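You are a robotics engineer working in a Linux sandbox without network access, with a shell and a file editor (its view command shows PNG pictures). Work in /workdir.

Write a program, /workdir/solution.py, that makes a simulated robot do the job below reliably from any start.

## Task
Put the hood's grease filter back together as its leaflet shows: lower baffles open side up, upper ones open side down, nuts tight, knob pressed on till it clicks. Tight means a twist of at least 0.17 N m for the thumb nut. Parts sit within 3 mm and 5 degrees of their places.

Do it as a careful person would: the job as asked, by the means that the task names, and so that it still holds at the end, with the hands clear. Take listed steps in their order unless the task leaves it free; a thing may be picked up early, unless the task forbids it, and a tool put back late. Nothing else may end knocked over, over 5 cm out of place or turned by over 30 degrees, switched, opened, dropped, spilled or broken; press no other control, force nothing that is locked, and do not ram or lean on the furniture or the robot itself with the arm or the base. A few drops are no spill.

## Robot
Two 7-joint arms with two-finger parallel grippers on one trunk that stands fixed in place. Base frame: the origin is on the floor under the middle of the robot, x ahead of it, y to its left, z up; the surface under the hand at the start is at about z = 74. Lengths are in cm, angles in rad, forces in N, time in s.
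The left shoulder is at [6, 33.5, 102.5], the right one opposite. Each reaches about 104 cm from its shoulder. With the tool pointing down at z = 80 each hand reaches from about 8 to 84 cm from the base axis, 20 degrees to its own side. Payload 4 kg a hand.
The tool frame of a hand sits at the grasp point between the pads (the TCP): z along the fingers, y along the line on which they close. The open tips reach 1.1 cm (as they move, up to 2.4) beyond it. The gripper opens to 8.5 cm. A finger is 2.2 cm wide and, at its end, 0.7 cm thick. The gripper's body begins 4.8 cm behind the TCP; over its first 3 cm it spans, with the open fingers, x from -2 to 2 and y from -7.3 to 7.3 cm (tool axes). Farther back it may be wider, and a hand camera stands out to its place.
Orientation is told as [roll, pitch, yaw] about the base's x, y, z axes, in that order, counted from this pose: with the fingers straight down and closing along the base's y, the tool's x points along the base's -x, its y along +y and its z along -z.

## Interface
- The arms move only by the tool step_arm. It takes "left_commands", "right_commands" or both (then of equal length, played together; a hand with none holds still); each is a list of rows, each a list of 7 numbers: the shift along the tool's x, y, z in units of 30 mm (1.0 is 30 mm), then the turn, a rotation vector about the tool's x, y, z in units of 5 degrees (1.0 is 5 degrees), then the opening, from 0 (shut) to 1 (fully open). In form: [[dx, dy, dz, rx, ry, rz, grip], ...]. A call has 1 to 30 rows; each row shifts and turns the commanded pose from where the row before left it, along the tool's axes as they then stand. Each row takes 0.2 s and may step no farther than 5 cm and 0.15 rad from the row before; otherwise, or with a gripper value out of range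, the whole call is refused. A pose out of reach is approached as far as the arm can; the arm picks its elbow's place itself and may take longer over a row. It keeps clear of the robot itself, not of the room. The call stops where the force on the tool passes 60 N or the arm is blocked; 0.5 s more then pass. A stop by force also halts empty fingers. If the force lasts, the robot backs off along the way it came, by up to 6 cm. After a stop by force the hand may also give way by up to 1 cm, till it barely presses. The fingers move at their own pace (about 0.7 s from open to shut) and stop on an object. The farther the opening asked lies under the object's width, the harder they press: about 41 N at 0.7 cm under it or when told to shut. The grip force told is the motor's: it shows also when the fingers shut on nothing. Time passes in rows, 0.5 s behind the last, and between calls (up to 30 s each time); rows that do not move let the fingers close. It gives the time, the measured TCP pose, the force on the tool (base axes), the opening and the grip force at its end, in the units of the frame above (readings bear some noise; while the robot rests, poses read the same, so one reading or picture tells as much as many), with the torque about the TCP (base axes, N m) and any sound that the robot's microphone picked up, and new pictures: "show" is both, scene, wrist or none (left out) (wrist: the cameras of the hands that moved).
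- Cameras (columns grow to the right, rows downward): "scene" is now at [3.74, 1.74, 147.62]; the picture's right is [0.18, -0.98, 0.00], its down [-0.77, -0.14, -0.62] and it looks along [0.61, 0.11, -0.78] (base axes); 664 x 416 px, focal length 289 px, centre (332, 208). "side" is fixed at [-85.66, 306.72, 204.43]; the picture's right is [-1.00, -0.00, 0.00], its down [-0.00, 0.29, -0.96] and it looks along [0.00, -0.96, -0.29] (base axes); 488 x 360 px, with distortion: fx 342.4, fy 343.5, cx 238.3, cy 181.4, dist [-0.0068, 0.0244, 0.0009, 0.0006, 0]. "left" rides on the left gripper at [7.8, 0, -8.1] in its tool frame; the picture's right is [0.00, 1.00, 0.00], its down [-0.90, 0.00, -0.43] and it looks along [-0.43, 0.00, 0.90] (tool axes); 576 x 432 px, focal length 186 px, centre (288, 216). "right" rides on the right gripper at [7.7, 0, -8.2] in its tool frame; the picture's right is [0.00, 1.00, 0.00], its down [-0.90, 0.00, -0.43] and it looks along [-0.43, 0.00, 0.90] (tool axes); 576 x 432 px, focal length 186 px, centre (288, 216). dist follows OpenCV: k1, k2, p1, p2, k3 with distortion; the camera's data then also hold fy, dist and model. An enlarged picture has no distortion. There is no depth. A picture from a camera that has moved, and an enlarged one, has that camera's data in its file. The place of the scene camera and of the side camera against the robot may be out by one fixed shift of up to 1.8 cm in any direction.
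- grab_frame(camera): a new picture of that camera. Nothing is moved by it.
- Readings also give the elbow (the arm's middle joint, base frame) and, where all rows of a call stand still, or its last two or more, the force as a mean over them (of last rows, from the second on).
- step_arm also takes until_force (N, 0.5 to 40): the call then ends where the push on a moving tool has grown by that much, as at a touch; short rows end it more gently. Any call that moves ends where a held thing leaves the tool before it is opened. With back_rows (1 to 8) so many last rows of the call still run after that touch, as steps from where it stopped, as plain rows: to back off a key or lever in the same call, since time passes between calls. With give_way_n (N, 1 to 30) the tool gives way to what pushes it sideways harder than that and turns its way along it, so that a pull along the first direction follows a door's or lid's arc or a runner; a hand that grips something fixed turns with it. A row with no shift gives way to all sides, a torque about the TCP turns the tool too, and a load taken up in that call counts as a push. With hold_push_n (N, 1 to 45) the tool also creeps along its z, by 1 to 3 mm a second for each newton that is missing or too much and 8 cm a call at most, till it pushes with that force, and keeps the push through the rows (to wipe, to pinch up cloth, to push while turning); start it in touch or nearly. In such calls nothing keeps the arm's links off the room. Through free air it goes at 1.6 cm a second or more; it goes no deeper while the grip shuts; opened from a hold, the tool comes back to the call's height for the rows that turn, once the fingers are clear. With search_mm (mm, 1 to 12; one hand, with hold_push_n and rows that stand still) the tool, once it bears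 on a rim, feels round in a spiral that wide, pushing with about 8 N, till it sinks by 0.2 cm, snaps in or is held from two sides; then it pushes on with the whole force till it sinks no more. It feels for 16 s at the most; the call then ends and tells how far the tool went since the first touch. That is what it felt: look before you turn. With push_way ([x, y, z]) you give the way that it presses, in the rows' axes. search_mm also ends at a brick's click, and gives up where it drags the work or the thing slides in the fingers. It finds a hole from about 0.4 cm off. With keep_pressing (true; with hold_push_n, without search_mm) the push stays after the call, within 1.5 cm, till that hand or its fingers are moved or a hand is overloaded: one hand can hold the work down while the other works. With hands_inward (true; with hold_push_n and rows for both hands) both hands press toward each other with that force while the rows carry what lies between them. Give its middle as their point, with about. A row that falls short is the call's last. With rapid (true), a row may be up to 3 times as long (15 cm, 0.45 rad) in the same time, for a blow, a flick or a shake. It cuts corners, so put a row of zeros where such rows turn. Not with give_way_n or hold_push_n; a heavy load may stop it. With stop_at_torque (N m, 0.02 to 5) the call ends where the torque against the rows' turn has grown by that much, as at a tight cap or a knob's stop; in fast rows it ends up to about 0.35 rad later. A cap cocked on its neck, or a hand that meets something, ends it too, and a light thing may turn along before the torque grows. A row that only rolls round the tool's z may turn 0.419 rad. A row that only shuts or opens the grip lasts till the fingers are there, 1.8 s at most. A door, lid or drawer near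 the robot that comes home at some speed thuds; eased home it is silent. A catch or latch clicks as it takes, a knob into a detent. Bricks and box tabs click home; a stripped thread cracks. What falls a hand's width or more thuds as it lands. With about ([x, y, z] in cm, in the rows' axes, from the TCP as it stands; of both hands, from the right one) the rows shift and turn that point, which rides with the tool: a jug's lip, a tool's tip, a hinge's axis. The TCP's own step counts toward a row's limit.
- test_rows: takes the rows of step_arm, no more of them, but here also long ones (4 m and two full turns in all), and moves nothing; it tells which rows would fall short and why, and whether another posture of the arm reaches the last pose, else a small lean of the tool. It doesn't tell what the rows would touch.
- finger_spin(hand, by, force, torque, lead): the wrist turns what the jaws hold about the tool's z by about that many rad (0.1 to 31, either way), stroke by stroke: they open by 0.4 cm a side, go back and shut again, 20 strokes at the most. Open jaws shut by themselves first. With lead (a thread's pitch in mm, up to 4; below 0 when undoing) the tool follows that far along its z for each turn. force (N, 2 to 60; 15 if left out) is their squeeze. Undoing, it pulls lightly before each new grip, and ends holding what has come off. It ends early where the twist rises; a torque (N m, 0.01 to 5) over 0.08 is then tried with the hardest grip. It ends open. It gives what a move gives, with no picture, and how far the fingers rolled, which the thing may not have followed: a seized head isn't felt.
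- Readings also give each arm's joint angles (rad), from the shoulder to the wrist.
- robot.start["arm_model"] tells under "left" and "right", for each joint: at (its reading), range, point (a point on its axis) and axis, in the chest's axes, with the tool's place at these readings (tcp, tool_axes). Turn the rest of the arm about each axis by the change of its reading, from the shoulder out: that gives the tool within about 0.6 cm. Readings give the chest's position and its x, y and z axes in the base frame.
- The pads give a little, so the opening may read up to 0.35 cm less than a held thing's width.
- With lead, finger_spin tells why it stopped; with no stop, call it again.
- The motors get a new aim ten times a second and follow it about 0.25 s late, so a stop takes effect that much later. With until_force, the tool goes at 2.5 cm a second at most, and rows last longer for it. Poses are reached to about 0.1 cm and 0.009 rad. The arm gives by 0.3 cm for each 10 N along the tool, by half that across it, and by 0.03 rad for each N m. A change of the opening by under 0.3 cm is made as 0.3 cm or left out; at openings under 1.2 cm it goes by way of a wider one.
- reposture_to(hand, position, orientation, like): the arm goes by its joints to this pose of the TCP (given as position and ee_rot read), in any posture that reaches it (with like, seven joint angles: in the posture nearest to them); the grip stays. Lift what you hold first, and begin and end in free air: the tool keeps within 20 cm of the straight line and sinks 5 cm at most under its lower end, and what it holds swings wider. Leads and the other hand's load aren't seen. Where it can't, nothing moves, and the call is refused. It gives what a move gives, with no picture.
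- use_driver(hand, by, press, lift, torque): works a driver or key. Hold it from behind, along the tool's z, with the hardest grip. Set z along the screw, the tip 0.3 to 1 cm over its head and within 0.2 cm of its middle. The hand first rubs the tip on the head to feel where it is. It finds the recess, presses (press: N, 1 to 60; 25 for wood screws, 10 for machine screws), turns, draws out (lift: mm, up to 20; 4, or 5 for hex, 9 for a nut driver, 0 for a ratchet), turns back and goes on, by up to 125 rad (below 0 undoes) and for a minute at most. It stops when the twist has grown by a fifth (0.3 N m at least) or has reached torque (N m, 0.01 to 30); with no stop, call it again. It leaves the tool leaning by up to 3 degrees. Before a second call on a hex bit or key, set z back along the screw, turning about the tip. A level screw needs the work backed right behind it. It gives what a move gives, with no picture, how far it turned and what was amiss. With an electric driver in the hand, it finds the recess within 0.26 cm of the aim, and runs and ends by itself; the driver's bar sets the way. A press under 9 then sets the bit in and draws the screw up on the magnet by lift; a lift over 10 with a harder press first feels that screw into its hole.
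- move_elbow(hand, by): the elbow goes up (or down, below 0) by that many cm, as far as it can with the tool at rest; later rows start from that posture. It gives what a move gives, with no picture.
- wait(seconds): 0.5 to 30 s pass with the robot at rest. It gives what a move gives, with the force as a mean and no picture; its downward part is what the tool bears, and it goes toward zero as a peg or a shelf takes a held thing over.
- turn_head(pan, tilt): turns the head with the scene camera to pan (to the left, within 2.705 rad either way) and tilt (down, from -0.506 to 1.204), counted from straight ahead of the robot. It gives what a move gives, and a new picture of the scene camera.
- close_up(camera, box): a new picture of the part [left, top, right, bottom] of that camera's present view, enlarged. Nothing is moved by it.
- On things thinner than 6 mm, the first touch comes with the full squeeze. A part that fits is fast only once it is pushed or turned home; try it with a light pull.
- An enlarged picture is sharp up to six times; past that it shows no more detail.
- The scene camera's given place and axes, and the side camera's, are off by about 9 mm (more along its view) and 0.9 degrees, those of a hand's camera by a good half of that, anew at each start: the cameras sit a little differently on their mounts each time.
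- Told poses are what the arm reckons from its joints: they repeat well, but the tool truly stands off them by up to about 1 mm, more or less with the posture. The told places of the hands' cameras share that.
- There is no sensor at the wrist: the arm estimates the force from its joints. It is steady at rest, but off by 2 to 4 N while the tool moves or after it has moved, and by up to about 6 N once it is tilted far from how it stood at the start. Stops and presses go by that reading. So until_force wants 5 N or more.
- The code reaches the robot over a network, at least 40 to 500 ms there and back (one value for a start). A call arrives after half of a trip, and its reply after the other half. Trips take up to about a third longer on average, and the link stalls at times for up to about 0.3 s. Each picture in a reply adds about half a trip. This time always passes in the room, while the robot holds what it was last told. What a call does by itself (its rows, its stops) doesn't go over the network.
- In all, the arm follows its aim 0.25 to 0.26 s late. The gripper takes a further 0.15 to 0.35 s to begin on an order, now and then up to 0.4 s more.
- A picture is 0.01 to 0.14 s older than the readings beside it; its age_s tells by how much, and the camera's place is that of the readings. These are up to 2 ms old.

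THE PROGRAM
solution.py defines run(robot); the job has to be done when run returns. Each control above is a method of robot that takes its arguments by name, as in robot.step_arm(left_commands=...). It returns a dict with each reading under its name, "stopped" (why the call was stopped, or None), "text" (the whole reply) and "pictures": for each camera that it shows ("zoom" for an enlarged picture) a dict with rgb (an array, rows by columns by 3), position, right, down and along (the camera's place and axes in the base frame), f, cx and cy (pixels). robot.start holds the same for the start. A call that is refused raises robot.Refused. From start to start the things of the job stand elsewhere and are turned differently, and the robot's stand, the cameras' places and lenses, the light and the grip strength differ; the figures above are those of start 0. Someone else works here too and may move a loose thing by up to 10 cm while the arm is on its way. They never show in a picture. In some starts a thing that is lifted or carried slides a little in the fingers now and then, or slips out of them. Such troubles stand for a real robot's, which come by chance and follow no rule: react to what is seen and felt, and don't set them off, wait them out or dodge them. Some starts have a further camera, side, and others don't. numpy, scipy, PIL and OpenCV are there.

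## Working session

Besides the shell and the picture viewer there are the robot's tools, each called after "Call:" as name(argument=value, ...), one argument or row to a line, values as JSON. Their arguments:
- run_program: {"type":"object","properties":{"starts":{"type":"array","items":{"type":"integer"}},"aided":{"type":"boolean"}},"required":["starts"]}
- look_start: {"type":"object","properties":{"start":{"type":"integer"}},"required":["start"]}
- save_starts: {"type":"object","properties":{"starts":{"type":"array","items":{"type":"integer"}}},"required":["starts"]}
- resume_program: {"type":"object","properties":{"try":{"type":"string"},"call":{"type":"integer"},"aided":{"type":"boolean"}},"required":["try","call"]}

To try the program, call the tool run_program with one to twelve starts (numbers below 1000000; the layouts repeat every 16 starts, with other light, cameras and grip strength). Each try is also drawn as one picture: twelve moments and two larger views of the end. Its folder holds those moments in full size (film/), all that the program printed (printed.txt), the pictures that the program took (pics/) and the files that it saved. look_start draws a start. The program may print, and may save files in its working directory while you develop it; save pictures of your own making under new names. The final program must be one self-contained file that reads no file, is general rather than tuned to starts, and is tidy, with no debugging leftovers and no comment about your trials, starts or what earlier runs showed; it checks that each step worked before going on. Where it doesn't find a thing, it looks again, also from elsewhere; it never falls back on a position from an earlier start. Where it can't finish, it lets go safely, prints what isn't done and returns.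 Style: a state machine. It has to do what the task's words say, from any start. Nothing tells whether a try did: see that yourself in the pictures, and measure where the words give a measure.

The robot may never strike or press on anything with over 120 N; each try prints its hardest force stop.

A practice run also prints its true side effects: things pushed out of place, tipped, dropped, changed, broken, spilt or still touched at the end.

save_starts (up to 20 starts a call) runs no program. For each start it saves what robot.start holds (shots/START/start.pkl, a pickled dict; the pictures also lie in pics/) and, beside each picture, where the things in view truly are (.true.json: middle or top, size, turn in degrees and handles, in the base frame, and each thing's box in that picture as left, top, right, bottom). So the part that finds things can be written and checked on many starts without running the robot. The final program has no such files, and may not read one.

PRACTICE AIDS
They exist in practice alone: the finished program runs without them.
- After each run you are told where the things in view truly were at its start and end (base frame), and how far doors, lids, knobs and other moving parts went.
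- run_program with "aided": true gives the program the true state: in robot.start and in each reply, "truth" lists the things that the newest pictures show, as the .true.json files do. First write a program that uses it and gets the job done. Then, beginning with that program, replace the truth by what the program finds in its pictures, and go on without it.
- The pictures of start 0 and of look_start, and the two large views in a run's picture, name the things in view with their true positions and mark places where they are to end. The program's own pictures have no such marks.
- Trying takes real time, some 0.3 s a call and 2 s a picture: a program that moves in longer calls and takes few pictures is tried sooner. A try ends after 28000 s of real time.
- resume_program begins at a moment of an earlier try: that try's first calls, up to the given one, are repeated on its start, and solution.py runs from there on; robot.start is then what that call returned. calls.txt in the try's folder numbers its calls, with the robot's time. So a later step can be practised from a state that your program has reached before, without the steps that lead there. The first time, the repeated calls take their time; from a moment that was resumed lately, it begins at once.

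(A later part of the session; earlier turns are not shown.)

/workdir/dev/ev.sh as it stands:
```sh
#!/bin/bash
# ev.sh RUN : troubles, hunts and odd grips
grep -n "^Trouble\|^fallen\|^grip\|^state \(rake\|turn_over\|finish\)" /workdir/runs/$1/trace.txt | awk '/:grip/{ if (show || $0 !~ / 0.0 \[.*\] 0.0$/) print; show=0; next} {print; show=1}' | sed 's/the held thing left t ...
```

Call:
run_program(
  starts=[130,135,136,138,139,140,141,142,143,144,145,146],
)

```text
start 130: the program ran to its end; ended at 1787 s after 652 calls; force stops 0; side effects: none; picture: runs/028_start130/film.png
truly, at the start (base frame, cm): filter frame middle [70.5, 6.5, 77.2], turned -90.0 degrees; baffle middle [70.0, 24.0, 75.8], turned -90.0 degrees; baffle middle [70.0, 29.6, 75.8], turned -90.0 degrees; baffle middle [70.0, 35.2, 75.8], turned -90.0 degrees; baffle middle [70.0, 40.8, 75.8], turned -90.0 degrees; baffle middle [72.7, 53.1, 74.6], turned 86.0 degrees; baffle middle [70.0, -11.0, 75.8], turned 90.0 degrees; baffle middle [70.0, -16.8, 75.8], turned 90.0 degrees; baffle middle [70.0, -22.6, 75.8], turned 90.0 degrees; baffle middle [70.0, -28.4, 75.8], turned 90.0 degrees; clamp bar middle [56.2, 21.5, 75.6], turned -90.0 degrees; clamp bar middle [56.2, -8.5, 75.6], turned -90.0 degrees; thumb nut middle [50.8, 13.5, 75.9], turned -90.0 degrees; thumb nut middle [41.0, 15.2, 74.7], turned -16.0 degrees; thumb nut middle [45.2, 1.2, 74.7], turned -13.0 degrees; thumb nut middle [46.7, -12.4, 75.2], turned -95.0 degrees
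truly, at the end (base frame, cm): filter frame middle [70.3, 6.5, 77.2], turned -90.0 degrees; baffle middle [70.2, -2.0, 76.2], turned -90.0 degrees; baffle middle [70.3, 14.9, 76.2], turned -90.0 degrees; baffle middle [70.3, 2.2, 76.2], turned -90.0 degrees; baffle middle [70.3, 6.4, 76.2], turned -90.0 degrees; baffle middle [70.3, 10.7, 76.2], turned 90.0 degrees; baffle middle [70.3, 12.8, 76.8], turned 90.0 degrees; baffle middle [70.3, 8.6, 76.8], turned 90.0 degrees; baffle middle [70.2, 4.4, 76.8], turned 90.0 degrees; baffle middle [70.3, 0.2, 76.8], turned 90.0 degrees; clamp bar middle [61.6, 6.5, 77.9], turned 90.0 degrees; clamp bar middle [79.1, 6.5, 77.9], turned -90.0 degrees; thumb nut middle [79.1, 18.0, 79.0], turned 98.0 degrees; thumb nut middle [61.5, 18.1, 79.0], turned 120.0 degrees; thumb nut middle [61.4, -5.1, 79.0], turned 99.0 degrees; thumb nut middle [79.0, -5.2, 79.0], turned -36.0 degrees
Done: the filter is together.
real time 3050 troubles 0 cpu 68

start 135: the program ran to its end; ended at 1825 s after 688 calls; force stops 0; side effects: none; picture: runs/028_start135/film.png
truly, at the start (base frame, cm): filter frame middle [75.5, -3.5, 77.2], turned -90.0 degrees; baffle middle [75.0, 14.0, 75.8], turned -90.0 degrees; baffle middle [75.0, 19.6, 75.8], turned -90.0 degrees; baffle middle [75.0, 25.2, 75.8], turned -90.0 degrees; baffle middle [75.0, 30.8, 75.8], turned -90.0 degrees; baffle middle [75.0, 36.4, 75.8], turned -90.0 degrees; baffle middle [75.0, -21.0, 75.8], turned 90.0 degrees; baffle middle [75.0, -26.8, 75.8], turned 90.0 degrees; baffle middle [75.0, -32.6, 75.8], turned 90.0 degrees; baffle middle [75.0, -38.4, 75.8], turned 90.0 degrees; clamp bar middle [61.2, 11.5, 75.6], turned -90.0 degrees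; clamp bar middle [62.2, -26.6, 75.6], turned 95.0 degrees; thumb nut middle [48.7, 5.1, 74.7], turned 66.0 degrees; thumb nut middle [46.9, -7.7, 74.7], turned 153.0 degrees; thumb nut middle [46.2, -1.6, 74.7], turned -155.0 degrees; thumb nut middle [53.7, -23.3, 75.9], turned -85.0 degrees
truly, at the end (base frame, cm): filter frame middle [75.2, -3.4, 77.2], turned -90.0 degrees; baffle middle [75.1, -11.8, 76.2], turned -91.0 degrees; baffle middle [75.2, 5.0, 76.2], turned -90.0 degrees; baffle middle [75.2, -7.7, 76.2], turned -90.0 degrees; baffle middle [75.2, -3.5, 76.2], turned -90.0 degrees; baffle middle [75.2, 0.7, 76.2], turned -90.0 degrees; baffle middle [75.2, 2.9, 76.8], turned 90.0 degrees; baffle middle [75.2, -1.4, 76.8], turned 90.0 degrees; baffle middle [75.2, -5.6, 76.8], turned 90.0 degrees; baffle middle [75.2, -9.8, 76.8], turned 90.0 degrees; clamp bar middle [66.3, -3.4, 77.9], turned -90.0 degrees; clamp bar middle [83.9, -3.5, 77.9], turned -90.0 degrees; thumb nut middle [66.4, 8.2, 79.0], turned 148.0 degrees; thumb nut middle [66.4, -15.0, 79.0], turned -123.0 degrees; thumb nut middle [84.0, 8.1, 79.0], turned 45.0 degrees; thumb nut middle [84.0, -15.1, 79.0], turned -48.0 degrees
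Done: the filter is together.
real time 3208 troubles 3 cpu 77

start 136: the program ran to its end; ended at 1622 s after 644 calls; force stops 0; side effects: none; picture: runs/028_start136/film.png
truly, at the start (base frame, cm): filter frame middle [74.5, -1.0, 77.2], turned -89.0 degrees; baffle middle [73.7, 16.5, 75.8], turned -89.0 degrees; baffle middle [73.6, 22.1, 75.8], turned -89.0 degrees; baffle middle [73.5, 27.7, 75.8], turned -89.0 degrees; baffle middle [73.4, 33.3, 75.8], turned -89.0 degrees; baffle middle [76.5, 43.5, 75.6], turned 84.0 degrees; baffle middle [74.2, -18.5, 75.8], turned 91.0 degrees; baffle middle [74.3, -24.3, 75.8], turned 91.0 degrees; baffle middle [74.4, -30.1, 75.8], turned 91.0 degrees; baffle middle [74.5, -35.9, 75.8], turned 91.0 degrees; clamp bar middle [59.9, 13.7, 75.6], turned -89.0 degrees; clamp bar middle [71.1, -44.0, 75.6], turned -5.0 degrees; thumb nut middle [47.1, 14.9, 74.7], turned 58.0 degrees; thumb nut middle [46.5, -1.6, 74.7], turned 2.0 degrees; thumb nut middle [46.1, 4.3, 74.7], turned -36.0 degrees; thumb nut middle [50.3, -17.3, 75.2], turned 94.0 degrees
truly, at the end (base frame, cm): filter frame middle [74.3, -0.9, 77.2], turned -89.0 degrees; baffle middle [74.5, -9.3, 76.2], turned -89.0 degrees; baffle middle [74.2, 7.6, 76.2], turned -89.0 degrees; baffle middle [74.4, -5.1, 76.2], turned -89.0 degrees; baffle middle [74.3, -0.9, 76.2], turned -89.0 degrees; baffle middle [74.2, 3.3, 76.2], turned 91.0 degrees; baffle middle [74.2, 5.4, 76.8], turned 91.0 degrees; baffle middle [74.3, 1.3, 76.8], turned 91.0 degrees; baffle middle [74.4, -2.9, 76.8], turned 91.0 degrees; baffle middle [74.5, -7.1, 76.8], turned 91.0 degrees; clamp bar middle [83.2, -0.6, 77.9], turned -89.0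 degrees; clamp bar middle [65.5, -1.0, 77.9], turned 91.0 degrees; thumb nut middle [82.9, 10.9, 79.0], turned -116.0 degrees; thumb nut middle [83.4, -12.3, 79.0], turned 110.0 degrees; thumb nut middle [65.8, -12.7, 79.0], turned 55.0 degrees; thumb nut middle [65.3, 10.5, 79.0], turned 23.0 degrees
Done: the filter is together.
real time 2807 troubles 0 cpu 71

start 138: the program ran to its end; ended at 2136 s after 833 calls; force stops 0; side effects: none; picture: runs/028_start138/film.png
truly, at the start (base frame, cm): filter frame middle [75.2, 0.2, 77.2], turned -89.0 degrees; baffle middle [52.8, 26.3, 75.8], turned -14.0 degrees; baffle middle [74.4, 23.3, 75.8], turned -89.0 degrees; baffle middle [74.3, 28.9, 75.8], turned -89.0 degrees; baffle middle [74.2, 34.5, 75.8], turned -89.0 degrees; baffle middle [74.2, 40.1, 75.8], turned -89.0 degrees; baffle middle [75.0, -17.3, 75.8], turned 91.0 degrees; baffle middle [75.0, -23.1, 75.8], turned 91.0 degrees; baffle middle [75.1, -28.9, 75.8], turned 91.0 degrees; baffle middle [75.2, -34.7, 75.8], turned 91.0 degrees; clamp bar middle [60.7, 15.0, 75.6], turned -89.0 degrees; clamp bar middle [61.1, -15.0, 75.6], turned -89.0 degrees; thumb nut middle [55.4, 6.9, 75.9], turned -89.0 degrees; thumb nut middle [55.3, 13.9, 75.9], turned -89.0 degrees; thumb nut middle [48.4, 9.2, 74.7], turned 87.0 degrees; thumb nut middle [51.2, -12.1, 75.2], turned -89.0 degrees
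truly, at the end (base frame, cm): filter frame middle [74.8, 0.0, 77.2], turned -90.0 degrees; baffle middle [74.7, 8.5, 76.2], turned -90.0 degrees; baffle middle [74.8, -8.3, 76.2], turned -90.0 degrees; baffle middle [74.8, -4.1, 76.2], turned -90.0 degrees; baffle middle [74.8, 0.0, 76.2], turned -89.0 degrees; baffle middle [74.8, 4.3, 76.2], turned -90.0 degrees; baffle middle [74.7, 6.4, 76.8], turned 90.0 degrees; baffle middle [74.7, 2.2, 76.8], turned 90.0 degrees; baffle middle [74.7, -2.0, 76.8], turned 90.0 degrees; baffle middle [74.8, -6.2, 76.8], turned 90.0 degrees; clamp bar middle [83.6, 0.2, 77.9], turned -90.0 degrees; clamp bar middle [66.0, 0.0, 77.9], turned -90.0 degrees; thumb nut middle [65.9, 11.6, 79.0], turned 39.0 degrees; thumb nut middle [83.5, 11.7, 79.0], turned 110.0 degrees; thumb nut middle [83.7, -11.5, 79.0], turned -145.0 degrees; thumb nut middle [66.1, -11.6, 79.0], turned 117.0 degrees
Done: the filter is together.
real time 3537 troubles 2 cpu 97

start 139: the program ran to its end; ended at 1797 s after 570 calls; force stops 0; side effects: none; picture: runs/028_start139/film.png
truly, at the start (base frame, cm): filter frame middle [70.5, 1.5, 77.2], turned -90.0 degrees; baffle middle [70.0, 19.0, 75.8], turned -90.0 degrees; baffle middle [70.0, 24.6, 75.8], turned -90.0 degrees; baffle middle [70.0, 30.2, 75.8], turned -90.0 degrees; baffle middle [70.0, 35.8, 75.8], turned -90.0 degrees; baffle middle [72.5, 40.8, 75.8], turned -86.0 degrees; baffle middle [70.0, -16.0, 75.8], turned 90.0 degrees; baffle middle [70.0, -21.8, 75.8], turned 90.0 degrees; baffle middle [70.0, -27.6, 75.8], turned 90.0 degrees; baffle middle [70.0, -33.4, 75.8], turned 90.0 degrees; clamp bar middle [56.2, 16.5, 75.6], turned -90.0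 degrees; clamp bar middle [66.3, -40.0, 75.6], turned -9.0 degrees; thumb nut middle [42.9, 16.8, 74.7], turned 114.0 degrees; thumb nut middle [44.5, 0.6, 74.7], turned -136.0 degrees; thumb nut middle [44.3, -4.6, 74.7], turned 62.0 degrees; thumb nut middle [50.8, -14.7, 75.9], turned -73.0 degrees
truly, at the end (base frame, cm): filter frame middle [70.0, 1.4, 77.2], turned -90.0 degrees; baffle middle [69.9, -7.0, 76.2], turned -90.0 degrees; baffle middle [70.0, 9.9, 76.2], turned -90.0 degrees; baffle middle [70.0, -2.8, 76.2], turned -91.0 degrees; baffle middle [70.0, 1.4, 76.2], turned -90.0 degrees; baffle middle [70.0, 5.6, 76.2], turned -90.0 degrees; baffle middle [70.0, 7.7, 76.8], turned 90.0 degrees; baffle middle [70.0, 3.5, 76.8], turned 90.0 degrees; baffle middle [70.0, -0.6, 76.8], turned 90.0 degrees; baffle middle [69.9, -4.8, 76.8], turned 90.0 degrees; clamp bar middle [78.8, 1.5, 77.9], turned -90.0 degrees; clamp bar middle [61.2, 1.5, 77.9], turned 89.0 degrees; thumb nut middle [78.8, 13.0, 79.0], turned -42.0 degrees; thumb nut middle [61.2, 13.0, 79.0], turned -8.0 degrees; thumb nut middle [61.1, -10.2, 79.0], turned 152.0 degrees; thumb nut middle [78.7, -10.2, 79.0], turned -32.0 degrees
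Done: the filter is together.
real time 2907 troubles 0 cpu 58

start 140: the program ran to its end; ended at 1718 s after 686 calls; force stops 0; side effects: none; picture: runs/028_start140/film.png
truly, at the start (base frame, cm): filter frame middle [70.5, 1.5, 77.2], turned -90.0 degrees; baffle middle [70.0, 19.0, 75.8], turned -90.0 degrees; baffle middle [70.0, 24.6, 75.8], turned -90.0 degrees; baffle middle [70.0, 30.2, 75.8], turned -90.0 degrees; baffle middle [70.0, 35.8, 75.8], turned -90.0 degrees; baffle middle [69.5, 47.0, 75.4], turned 98.0 degrees; baffle middle [70.0, -16.0, 75.8], turned 90.0 degrees; baffle middle [70.0, -21.8, 75.8], turned 90.0 degrees; baffle middle [70.0, -27.6, 75.8], turned 90.0 degrees; baffle middle [70.0, -33.4, 75.8], turned 90.0 degrees; clamp bar middle [56.2, 16.5, 75.6], turned -90.0 degrees; clamp bar middle [56.2, -13.5, 75.6], turned -90.0 degrees; thumb nut middle [41.0, -6.1, 74.7], turned -12.0 degrees; thumb nut middle [42.9, 0.8, 74.7], turned 108.0 degrees; thumb nut middle [44.3, 8.7, 74.7], turned 133.0 degrees; thumb nut middle [48.7, -10.0, 75.9], turned 124.0 degrees
truly, at the end (base frame, cm): filter frame middle [70.2, 1.7, 77.2], turned -90.0 degrees; baffle middle [70.2, -6.7, 76.2], turned -90.0 degrees; baffle middle [70.1, 10.1, 76.2], turned -90.0 degrees; baffle middle [70.2, -2.5, 76.2], turned -90.0 degrees; baffle middle [70.1, 1.6, 76.2], turned -90.0 degrees; baffle middle [70.1, 5.8, 76.2], turned 90.0 degrees; baffle middle [70.1, 8.0, 76.8], turned 90.0 degrees; baffle middle [70.2, 3.8, 76.8], turned 90.0 degrees; baffle middle [70.2, -0.4, 76.8], turned 90.0 degrees; baffle middle [70.2, -4.6, 76.8], turned 90.0 degrees; clamp bar middle [79.0, 1.8, 77.9], turned 90.0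 degrees; clamp bar middle [61.3, 1.6, 77.9], turned -90.0 degrees; thumb nut middle [61.4, -10.0, 79.0], turned 80.0 degrees; thumb nut middle [61.3, 13.2, 79.0], turned -118.0 degrees; thumb nut middle [78.9, 13.3, 79.0], turned -10.0 degrees; thumb nut middle [79.0, -9.9, 79.0], turned 144.0 degrees
Done: the filter is together.
real time 2844 troubles 1 cpu 75

start 141: the program ran to its end; ended at 1737 s after 673 calls; force stops 0; side effects: none; picture: runs/028_start141/film.png
truly, at the start (base frame, cm): filter frame middle [70.7, 2.0, 77.2], turned -90.0 degrees; baffle middle [70.3, 19.5, 75.8], turned -90.0 degrees; baffle middle [70.3, 25.1, 75.8], turned -90.0 degrees; baffle middle [70.3, 30.7, 75.8], turned -90.0 degrees; baffle middle [70.4, 36.3, 75.8], turned -90.0 degrees; baffle middle [70.4, 41.9, 75.8], turned -90.0 degrees; baffle middle [70.2, -15.5, 75.8], turned 90.0 degrees; baffle middle [70.2, -21.3, 75.8], turned 90.0 degrees; baffle middle [70.2, -27.1, 75.8], turned 90.0 degrees; baffle middle [70.1, -32.9, 75.8], turned 90.0 degrees; clamp bar middle [56.5, 17.1, 75.6], turned -90.0 degrees; clamp bar middle [56.4, -12.9, 75.6], turned -90.0 degrees; thumb nut middle [43.0, 16.7, 74.7], turned 26.0 degrees; thumb nut middle [43.0, 6.5, 74.7], turned -17.0 degrees; thumb nut middle [41.5, -3.4, 74.7], turned 121.0 degrees; thumb nut middle [49.7, -10.9, 75.9], turned 54.0 degrees
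truly, at the end (base frame, cm): filter frame middle [70.2, 1.9, 77.2], turned -91.0 degrees; baffle middle [70.2, -6.6, 76.2], turned -91.0 degrees; baffle middle [70.3, 10.3, 76.2], turned -90.0 degrees; baffle middle [70.1, -2.4, 76.2], turned -91.0 degrees; baffle middle [70.2, 1.8, 76.2], turned -91.0 degrees; baffle middle [70.2, 6.0, 76.2], turned -91.0 degrees; baffle middle [70.3, 8.1, 76.8], turned 90.0 degrees; baffle middle [70.3, 4.0, 76.8], turned 89.0 degrees; baffle middle [70.2, -0.2, 76.8], turned 89.0 degrees; baffle middle [70.2, -4.4, 76.8], turned 89.0 degrees; clamp bar middle [61.4, 1.9, 77.9], turned -91.0 degrees; clamp bar middle [79.0, 1.8, 77.9], turned -91.0 degrees; thumb nut middle [79.2, 13.3, 79.0], turned -130.0 degrees; thumb nut middle [61.6, 13.6, 79.0], turned 110.0 degrees; thumb nut middle [61.3, -9.6, 79.0], turned -147.0 degrees; thumb nut middle [78.9, -9.9, 79.0], turned 75.0 degrees
Done: the filter is together.
real time 2892 troubles 1 cpu 77

start 142: the program ran to its end; ended at 1928 s after 661 calls; force stops 0; side effects: none; picture: runs/028_start142/film.png
truly, at the start (base frame, cm): filter frame middle [70.5, 1.5, 77.2], turned -90.0 degrees; baffle middle [70.0, 19.0, 75.8], turned -90.0 degrees; baffle middle [70.0, 24.6, 75.8], turned -90.0 degrees; baffle middle [70.0, 30.2, 75.8], turned -90.0 degrees; baffle middle [70.0, 35.8, 75.8], turned -90.0 degrees; baffle middle [70.0, 46.4, 75.6], turned 118.0 degrees; baffle middle [70.0, -16.0, 75.8], turned 90.0 degrees; baffle middle [70.0, -21.8, 75.8], turned 90.0 degrees; baffle middle [70.0, -27.6, 75.8], turned 90.0 degrees; baffle middle [70.0, -33.4, 75.8], turned 90.0 degrees; clamp bar middle [56.2, 16.5, 75.6], turned -90.0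 degrees; clamp bar middle [56.2, -13.5, 75.6], turned -90.0 degrees; thumb nut middle [41.8, -3.2, 74.7], turned 164.0 degrees; thumb nut middle [43.8, 10.6, 74.7], turned 4.0 degrees; thumb nut middle [43.0, 5.3, 74.7], turned 45.0 degrees; thumb nut middle [46.5, -13.1, 75.1], turned 63.0 degrees
truly, at the end (base frame, cm): filter frame middle [70.4, 1.3, 77.2], turned -91.0 degrees; baffle middle [70.4, -7.1, 76.2], turned -91.0 degrees; baffle middle [70.5, 9.8, 76.2], turned -91.0 degrees; baffle middle [70.3, -2.9, 76.2], turned -91.0 degrees; baffle middle [70.4, 1.3, 76.2], turned -91.0 degrees; baffle middle [70.4, 5.5, 76.2], turned 89.0 degrees; baffle middle [70.5, 7.7, 76.8], turned 89.0 degrees; baffle middle [70.4, 3.5, 76.8], turned 89.0 degrees; baffle middle [70.4, -0.8, 76.8], turned 89.0 degrees; baffle middle [70.3, -4.9, 76.8], turned 89.0 degrees; clamp bar middle [79.3, 1.3, 77.9], turned -91.0 degrees; clamp bar middle [61.6, 1.4, 77.9], turned -90.0 degrees; thumb nut middle [61.5, -10.2, 79.0], turned -98.0 degrees; thumb nut middle [79.3, 12.8, 79.0], turned -157.0 degrees; thumb nut middle [61.7, 13.0, 79.0], turned -179.0 degrees; thumb nut middle [79.1, -10.4, 79.0], turned 148.0 degrees
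Done: the filter is together.
real time 3014 troubles 0 cpu 67

start 143: the program ran to its end; ended at 2402 s after 987 calls; force stops 0; side effects: none; picture: runs/028_start143/film.png
truly, at the start (base frame, cm): filter frame middle [70.5, 1.5, 77.2], turned -90.0 degrees; baffle middle [70.0, 19.0, 75.8], turned -90.0 degrees; baffle middle [70.0, 24.6, 75.8], turned -90.0 degrees; baffle middle [70.0, 30.2, 75.8], turned -90.0 degrees; baffle middle [70.0, 35.8, 75.8], turned -90.0 degrees; baffle middle [70.0, 41.4, 75.8], turned -90.0 degrees; baffle middle [70.0, -16.0, 75.8], turned 90.0 degrees; baffle middle [70.0, -21.8, 75.8], turned 90.0 degrees; baffle middle [70.0, -27.6, 75.8], turned 90.0 degrees; baffle middle [70.0, -33.4, 75.8], turned 90.0 degrees; clamp bar middle [56.2, 16.5, 75.6], turned -90.0 degrees; clamp bar middle [56.2, -13.5, 75.6], turned -90.0 degrees; thumb nut middle [41.7, 12.7, 74.7], turned -64.0 degrees; thumb nut middle [45.5, 4.5, 74.7], turned -177.0 degrees; thumb nut middle [50.8, -5.5, 75.9], turned -90.0 degrees; thumb nut middle [46.3, -13.9, 75.3], turned 94.0 degrees
truly, at the end (base frame, cm): filter frame middle [60.4, 1.6, 77.2], turned -89.0 degrees; baffle middle [60.5, -6.8, 76.2], turned -89.0 degrees; baffle middle [60.3, 10.1, 76.2], turned -89.0 degrees; baffle middle [60.4, -2.7, 76.2], turned -89.0 degrees; baffle middle [60.3, 1.6, 76.2], turned -89.0 degrees; baffle middle [60.3, 5.8, 76.2], turned -89.0 degrees; baffle middle [60.3, 7.9, 76.8], turned 91.0 degrees; baffle middle [60.4, 3.8, 76.8], turned 91.0 degrees; baffle middle [60.3, -0.4, 76.8], turned 91.0 degrees; baffle middle [60.5, -4.7, 76.8], turned 91.0 degrees; clamp bar middle [51.6, 1.5, 77.9], turned -90.0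 degrees; clamp bar middle [69.2, 1.8, 77.9], turned -89.0 degrees; thumb nut middle [69.0, 13.4, 79.0], turned 137.0 degrees; thumb nut middle [51.4, 13.1, 79.0], turned 162.0 degrees; thumb nut middle [69.3, -9.8, 79.0], turned -72.0 degrees; thumb nut middle [51.7, -10.1, 79.0], turned 158.0 degrees
Not done: aborted by the clock
real time 3615 troubles 7 cpu 132

start 144: the program ran to its end; ended at 1852 s after 663 calls; force stops 0; side effects: none; picture: runs/028_start144/film.png
truly, at the start (base frame, cm): filter frame middle [70.5, 1.5, 77.2], turned -90.0 degrees; baffle middle [70.0, 19.0, 75.8], turned -90.0 degrees; baffle middle [70.0, 24.6, 75.8], turned -90.0 degrees; baffle middle [70.0, 30.2, 75.8], turned -90.0 degrees; baffle middle [72.6, 35.8, 75.8], turned -94.0 degrees; baffle middle [60.8, 46.6, 75.5], turned 102.0 degrees; baffle middle [70.0, -16.0, 75.8], turned 90.0 degrees; baffle middle [70.0, -21.8, 75.8], turned 90.0 degrees; baffle middle [70.0, -27.6, 75.8], turned 90.0 degrees; baffle middle [70.0, -33.4, 75.8], turned 90.0 degrees; clamp bar middle [56.2, 16.5, 75.6], turned -90.0 degrees; clamp bar middle [56.2, -13.5, 75.6], turned -90.0 degrees; thumb nut middle [44.2, 0.9, 74.7], turned 177.0 degrees; thumb nut middle [50.8, 15.5, 75.9], turned -90.0 degrees; thumb nut middle [44.9, -4.5, 74.7], turned 25.0 degrees; thumb nut middle [46.6, -10.4, 75.1], turned 62.0 degrees
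truly, at the end (base frame, cm): filter frame middle [70.3, 1.2, 77.2], turned -91.0 degrees; baffle middle [70.3, -7.3, 76.2], turned -91.0 degrees; baffle middle [70.4, 9.7, 76.2], turned -91.0 degrees; baffle middle [70.3, -3.1, 76.2], turned -91.0 degrees; baffle middle [70.3, 1.2, 76.2], turned -91.0 degrees; baffle middle [70.3, 5.4, 76.2], turned 89.0 degrees; baffle middle [70.5, 7.5, 76.8], turned 89.0 degrees; baffle middle [70.4, 3.4, 76.8], turned 89.0 degrees; baffle middle [70.3, -0.8, 76.8], turned 89.0 degrees; baffle middle [70.3, -5.1, 76.8], turned 89.0 degrees; clamp bar middle [61.6, 1.4, 77.9], turned -91.0 degrees; clamp bar middle [79.2, 1.1, 77.9], turned -91.0 degrees; thumb nut middle [61.7, 12.9, 79.0], turned -143.0 degrees; thumb nut middle [79.3, 12.7, 79.0], turned -31.0 degrees; thumb nut middle [79.0, -10.5, 79.0], turned 135.0 degrees; thumb nut middle [61.4, -10.3, 79.0], turned -134.0 degrees
Done: the filter is together.
real time 2943 troubles 0 cpu 73

start 145: the program ran to its end; ended at 1788 s after 657 calls; force stops 0; side effects: none; picture: runs/028_start145/film.png
truly, at the start (base frame, cm): filter frame middle [69.5, 1.1, 77.2], turned -89.0 degrees; baffle middle [68.9, 18.6, 75.8], turned -89.0 degrees; baffle middle [68.8, 24.2, 75.8], turned -89.0 degrees; baffle middle [68.7, 29.8, 75.8], turned -89.0 degrees; baffle middle [68.7, 35.4, 75.8], turned -89.0 degrees; baffle middle [68.6, 41.0, 75.8], turned -89.0 degrees; baffle middle [69.2, -16.4, 75.8], turned 91.0 degrees; baffle middle [69.3, -22.2, 75.8], turned 91.0 degrees; baffle middle [69.3, -28.0, 75.8], turned 91.0 degrees; baffle middle [69.4, -33.8, 75.8], turned 91.0 degrees; clamp bar middle [55.1, 15.9, 75.6], turned -89.0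 degrees; clamp bar middle [55.4, -14.1, 75.6], turned -89.0 degrees; thumb nut middle [42.8, 15.4, 74.7], turned -55.0 degrees; thumb nut middle [41.0, 0.4, 74.7], turned -8.0 degrees; thumb nut middle [49.9, -6.1, 75.9], turned -89.0 degrees; thumb nut middle [48.8, -15.4, 75.9], turned 39.0 degrees
truly, at the end (base frame, cm): filter frame middle [69.1, 0.9, 77.2], turned -90.0 degrees; baffle middle [69.1, -7.5, 76.2], turned -90.0 degrees; baffle middle [69.1, 9.3, 76.2], turned -90.0 degrees; baffle middle [69.1, -3.3, 76.2], turned -90.0 degrees; baffle middle [69.1, 0.9, 76.2], turned -90.0 degrees; baffle middle [69.1, 5.1, 76.2], turned -90.0 degrees; baffle middle [69.0, 7.2, 76.8], turned 91.0 degrees; baffle middle [69.1, 3.0, 76.8], turned 90.0 degrees; baffle middle [69.1, -1.1, 76.8], turned 90.0 degrees; baffle middle [69.1, -5.4, 76.8], turned 90.0 degrees; clamp bar middle [60.3, 0.9, 77.9], turned -90.0 degrees; clamp bar middle [77.9, 0.9, 77.9], turned -89.0 degrees; thumb nut middle [77.8, 12.6, 79.0], turned 143.0 degrees; thumb nut middle [60.4, -10.8, 79.0], turned 84.0 degrees; thumb nut middle [60.2, 12.4, 79.0], turned 40.0 degrees; thumb nut middle [78.0, -10.6, 79.0], turned 81.0 degrees
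Done: the filter is together.
real time 3033 troubles 1 cpu 71

start 146: the program ran to its end; ended at 1738 s after 709 calls; force stops 0; side effects: none; picture: runs/028_start146/film.png
truly, at the start (base frame, cm): filter frame middle [70.5, 6.5, 77.2], turned -90.0 degrees; baffle middle [70.0, 24.0, 75.8], turned -90.0 degrees; baffle middle [70.0, 29.6, 75.8], turned -90.0 degrees; baffle middle [70.0, 35.2, 75.8], turned -90.0 degrees; baffle middle [70.0, 40.8, 75.8], turned -90.0 degrees; baffle middle [72.7, 53.0, 74.6], turned 86.0 degrees; baffle middle [70.0, -11.0, 75.8], turned 90.0 degrees; baffle middle [70.0, -16.8, 75.8], turned 90.0 degrees; baffle middle [70.0, -22.6, 75.8], turned 90.0 degrees; baffle middle [70.0, -28.4, 75.8], turned 90.0 degrees; clamp bar middle [56.2, 21.5, 75.6], turned -90.0 degrees; clamp bar middle [56.2, -8.5, 75.6], turned -90.0 degrees; thumb nut middle [50.8, 13.5, 75.9], turned -90.0 degrees; thumb nut middle [41.0, 15.2, 74.7], turned -16.0 degrees; thumb nut middle [45.2, 1.2, 74.7], turned -13.0 degrees; thumb nut middle [46.7, -12.4, 75.2], turned -95.0 degrees
truly, at the end (base frame, cm): filter frame middle [70.4, 6.3, 77.2], turned -91.0 degrees; baffle middle [70.4, -2.2, 76.2], turned -90.0 degrees; baffle middle [70.5, 14.6, 76.2], turned -91.0 degrees; baffle middle [70.3, 2.0, 76.2], turned -91.0 degrees; baffle middle [70.4, 6.2, 76.2], turned -91.0 degrees; baffle middle [70.4, 10.4, 76.2], turned 90.0 degrees; baffle middle [70.4, 12.6, 76.8], turned 89.0 degrees; baffle middle [70.4, 8.4, 76.8], turned 89.0 degrees; baffle middle [70.3, 0.0, 76.8], turned 89.0 degrees; baffle middle [70.3, 4.2, 76.8], turned 89.0 degrees; clamp bar middle [79.2, 6.2, 77.9], turned 90.0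 degrees; clamp bar middle [61.7, 6.3, 77.9], turned -90.0 degrees; thumb nut middle [79.3, 17.8, 79.0], turned 96.0 degrees; thumb nut middle [61.7, 18.0, 79.0], turned 117.0 degrees; thumb nut middle [61.5, -5.2, 79.0], turned 118.0 degrees; thumb nut middle [79.1, -5.4, 79.0], turned 5.0 degrees
Done: the filter is together.
real time 2950 troubles 0 cpu 78
```

```bash
cd /workdir; for s in 143 135 138 140 141 145; do echo "== $s"; dev/ev.sh 028_start$s; done; grep -n "^state" runs/028_start143/trace.txt | tail -40 | tr '\n' ' '
```

```text
== 143
276:T: (left hand): SLIP
323:grip lower baffle left 0 3.0 0.0 [60.4 -2.7 75.7] 0.0
633:grip thumb nut left 1.72 2.47 1.57 [ 42.6 -14. 74. ] 0.0
655:T: something lies where the thumb nut was to be put
697:fallen#0 v149 NUT from [ 57. -23.5 76.6] -> NUT g=69 mid [ 57.1 -23.4 76.5] tilt 90 | truth None
700:state rake
704:T: the thumb nut could not be gripped where it lay
743:grip thumb nut right 0.0 2.47 0.0 [ 69.3 -10.1 78.4] 0.0
798:T: (left hand): SLIP
829:fallen#1 v175 NUT from [56.6 7.9 78.1] -> UPTURNED_NUT g=64 mid [56.7 7.7 78.1] tilt 0 | truth None
832:grip upturned thumb nut left 0.0 1.41 0.0 [43.2 6.2 74. ] 0.0
866:T: (left hand): SLIP
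909:grip thumb nut left 0.0 2.47 0.0 [69.1 13.3 78.3] 0.0
965:T: (right hand): SLIP
993:grip upturned thumb nut left 1.0 2.47 0.0 [38.7 6. 74. ] 0.0
999:T: the fingers met something on their way in
1043:grip upturned thumb nut left 0.0 1.41 0.0 [50. 10. 91.] 0.0
1052:state turn_over
1087:grip thumb nut right 0.0 2.47 0.0 [ 51.7 -10.1 78.3] 0.0
1144:state turn_over
1179:grip thumb nut left 0.0 2.47 0.0 [51.6 13.1 78.3] 0.0
== 135
103:T: (left hand): SLIP
106:T: (left hand): SLIP
157:grip clamp bar right 0 1.78 0.0 [ 60.5 -32.6 75.2] 0.0
283:T: the lower baffle is not as it was taken
338:grip lower baffle left 1.5 0.15 0.0 [61.8 4.9 75.6] 0.0
924:state finish
== 138
208:grip thumb nut left 1.72 2.47 1.54 [ 39.9 -12. 74. ] 0.0
232:T: something lies where the thumb nut was to be put
294:grip thumb nut left 2.72 2.47 1.57 [ 39.8 -12.1 74. ] 0.0
317:T: something lies where the thumb nut was to be put
379:grip thumb nut left 3.12 2.47 1.57 [ 39.9 -12.1 74. ] 0.0
1107:state finish
== 140
135:T: (right hand): SLIP
192:grip thumb nut right 0.0 2.47 0.0 [ 42.6 -11.5 74. ] 0.0
403:grip lower baffle left 0 3.0 0.29 [60.4 5.6 75.7] 0.0
909:state finish
== 141
386:state rake
390:T: the upper baffle could not be gripped where it lay
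431:grip upper baffle right 0.2 3.0 0.0 [60. 8.3 76.3] 0.0
884:state finish
== 145
329:T: (left hand): SLIP
372:grip lower baffle left 0 3.0 0.0 [60.5 5.2 75.7] 0.0
620:grip thumb nut right 0.0 2.47 0.0 [ 69.5 -10.4 78.4] 0.01
863:state finish
1006:state survey 1021:state choose 1022:state examine 1029:state judge 1030:state choose 1031:state examine 1041:state judge 1042:state pick_up 1052:state turn_over 1070:state set_down 1075:state choose 1076:state examine 1085:state judge 1086:state pick_up 1099:state set_on_stud 1108:state start_thread 1111:state tighten 1116:state check_nut 1122:state choose 1123:state examine 1128:state judge 1129:state pick_up 1144:state turn_over 1162:state set_down 1167:state choose 1168:state examine 1177:state judge 1178:state pick_up 1188:state set_on_stud 1198:state start_thread 1201:state tighten 1206:state check_nut 1212:state choose 1213:state examine 1219:state judge 1220:state pick_up 1235:state insert 1255:state check_seat 1257:state choose 1258:state press_knob 
```

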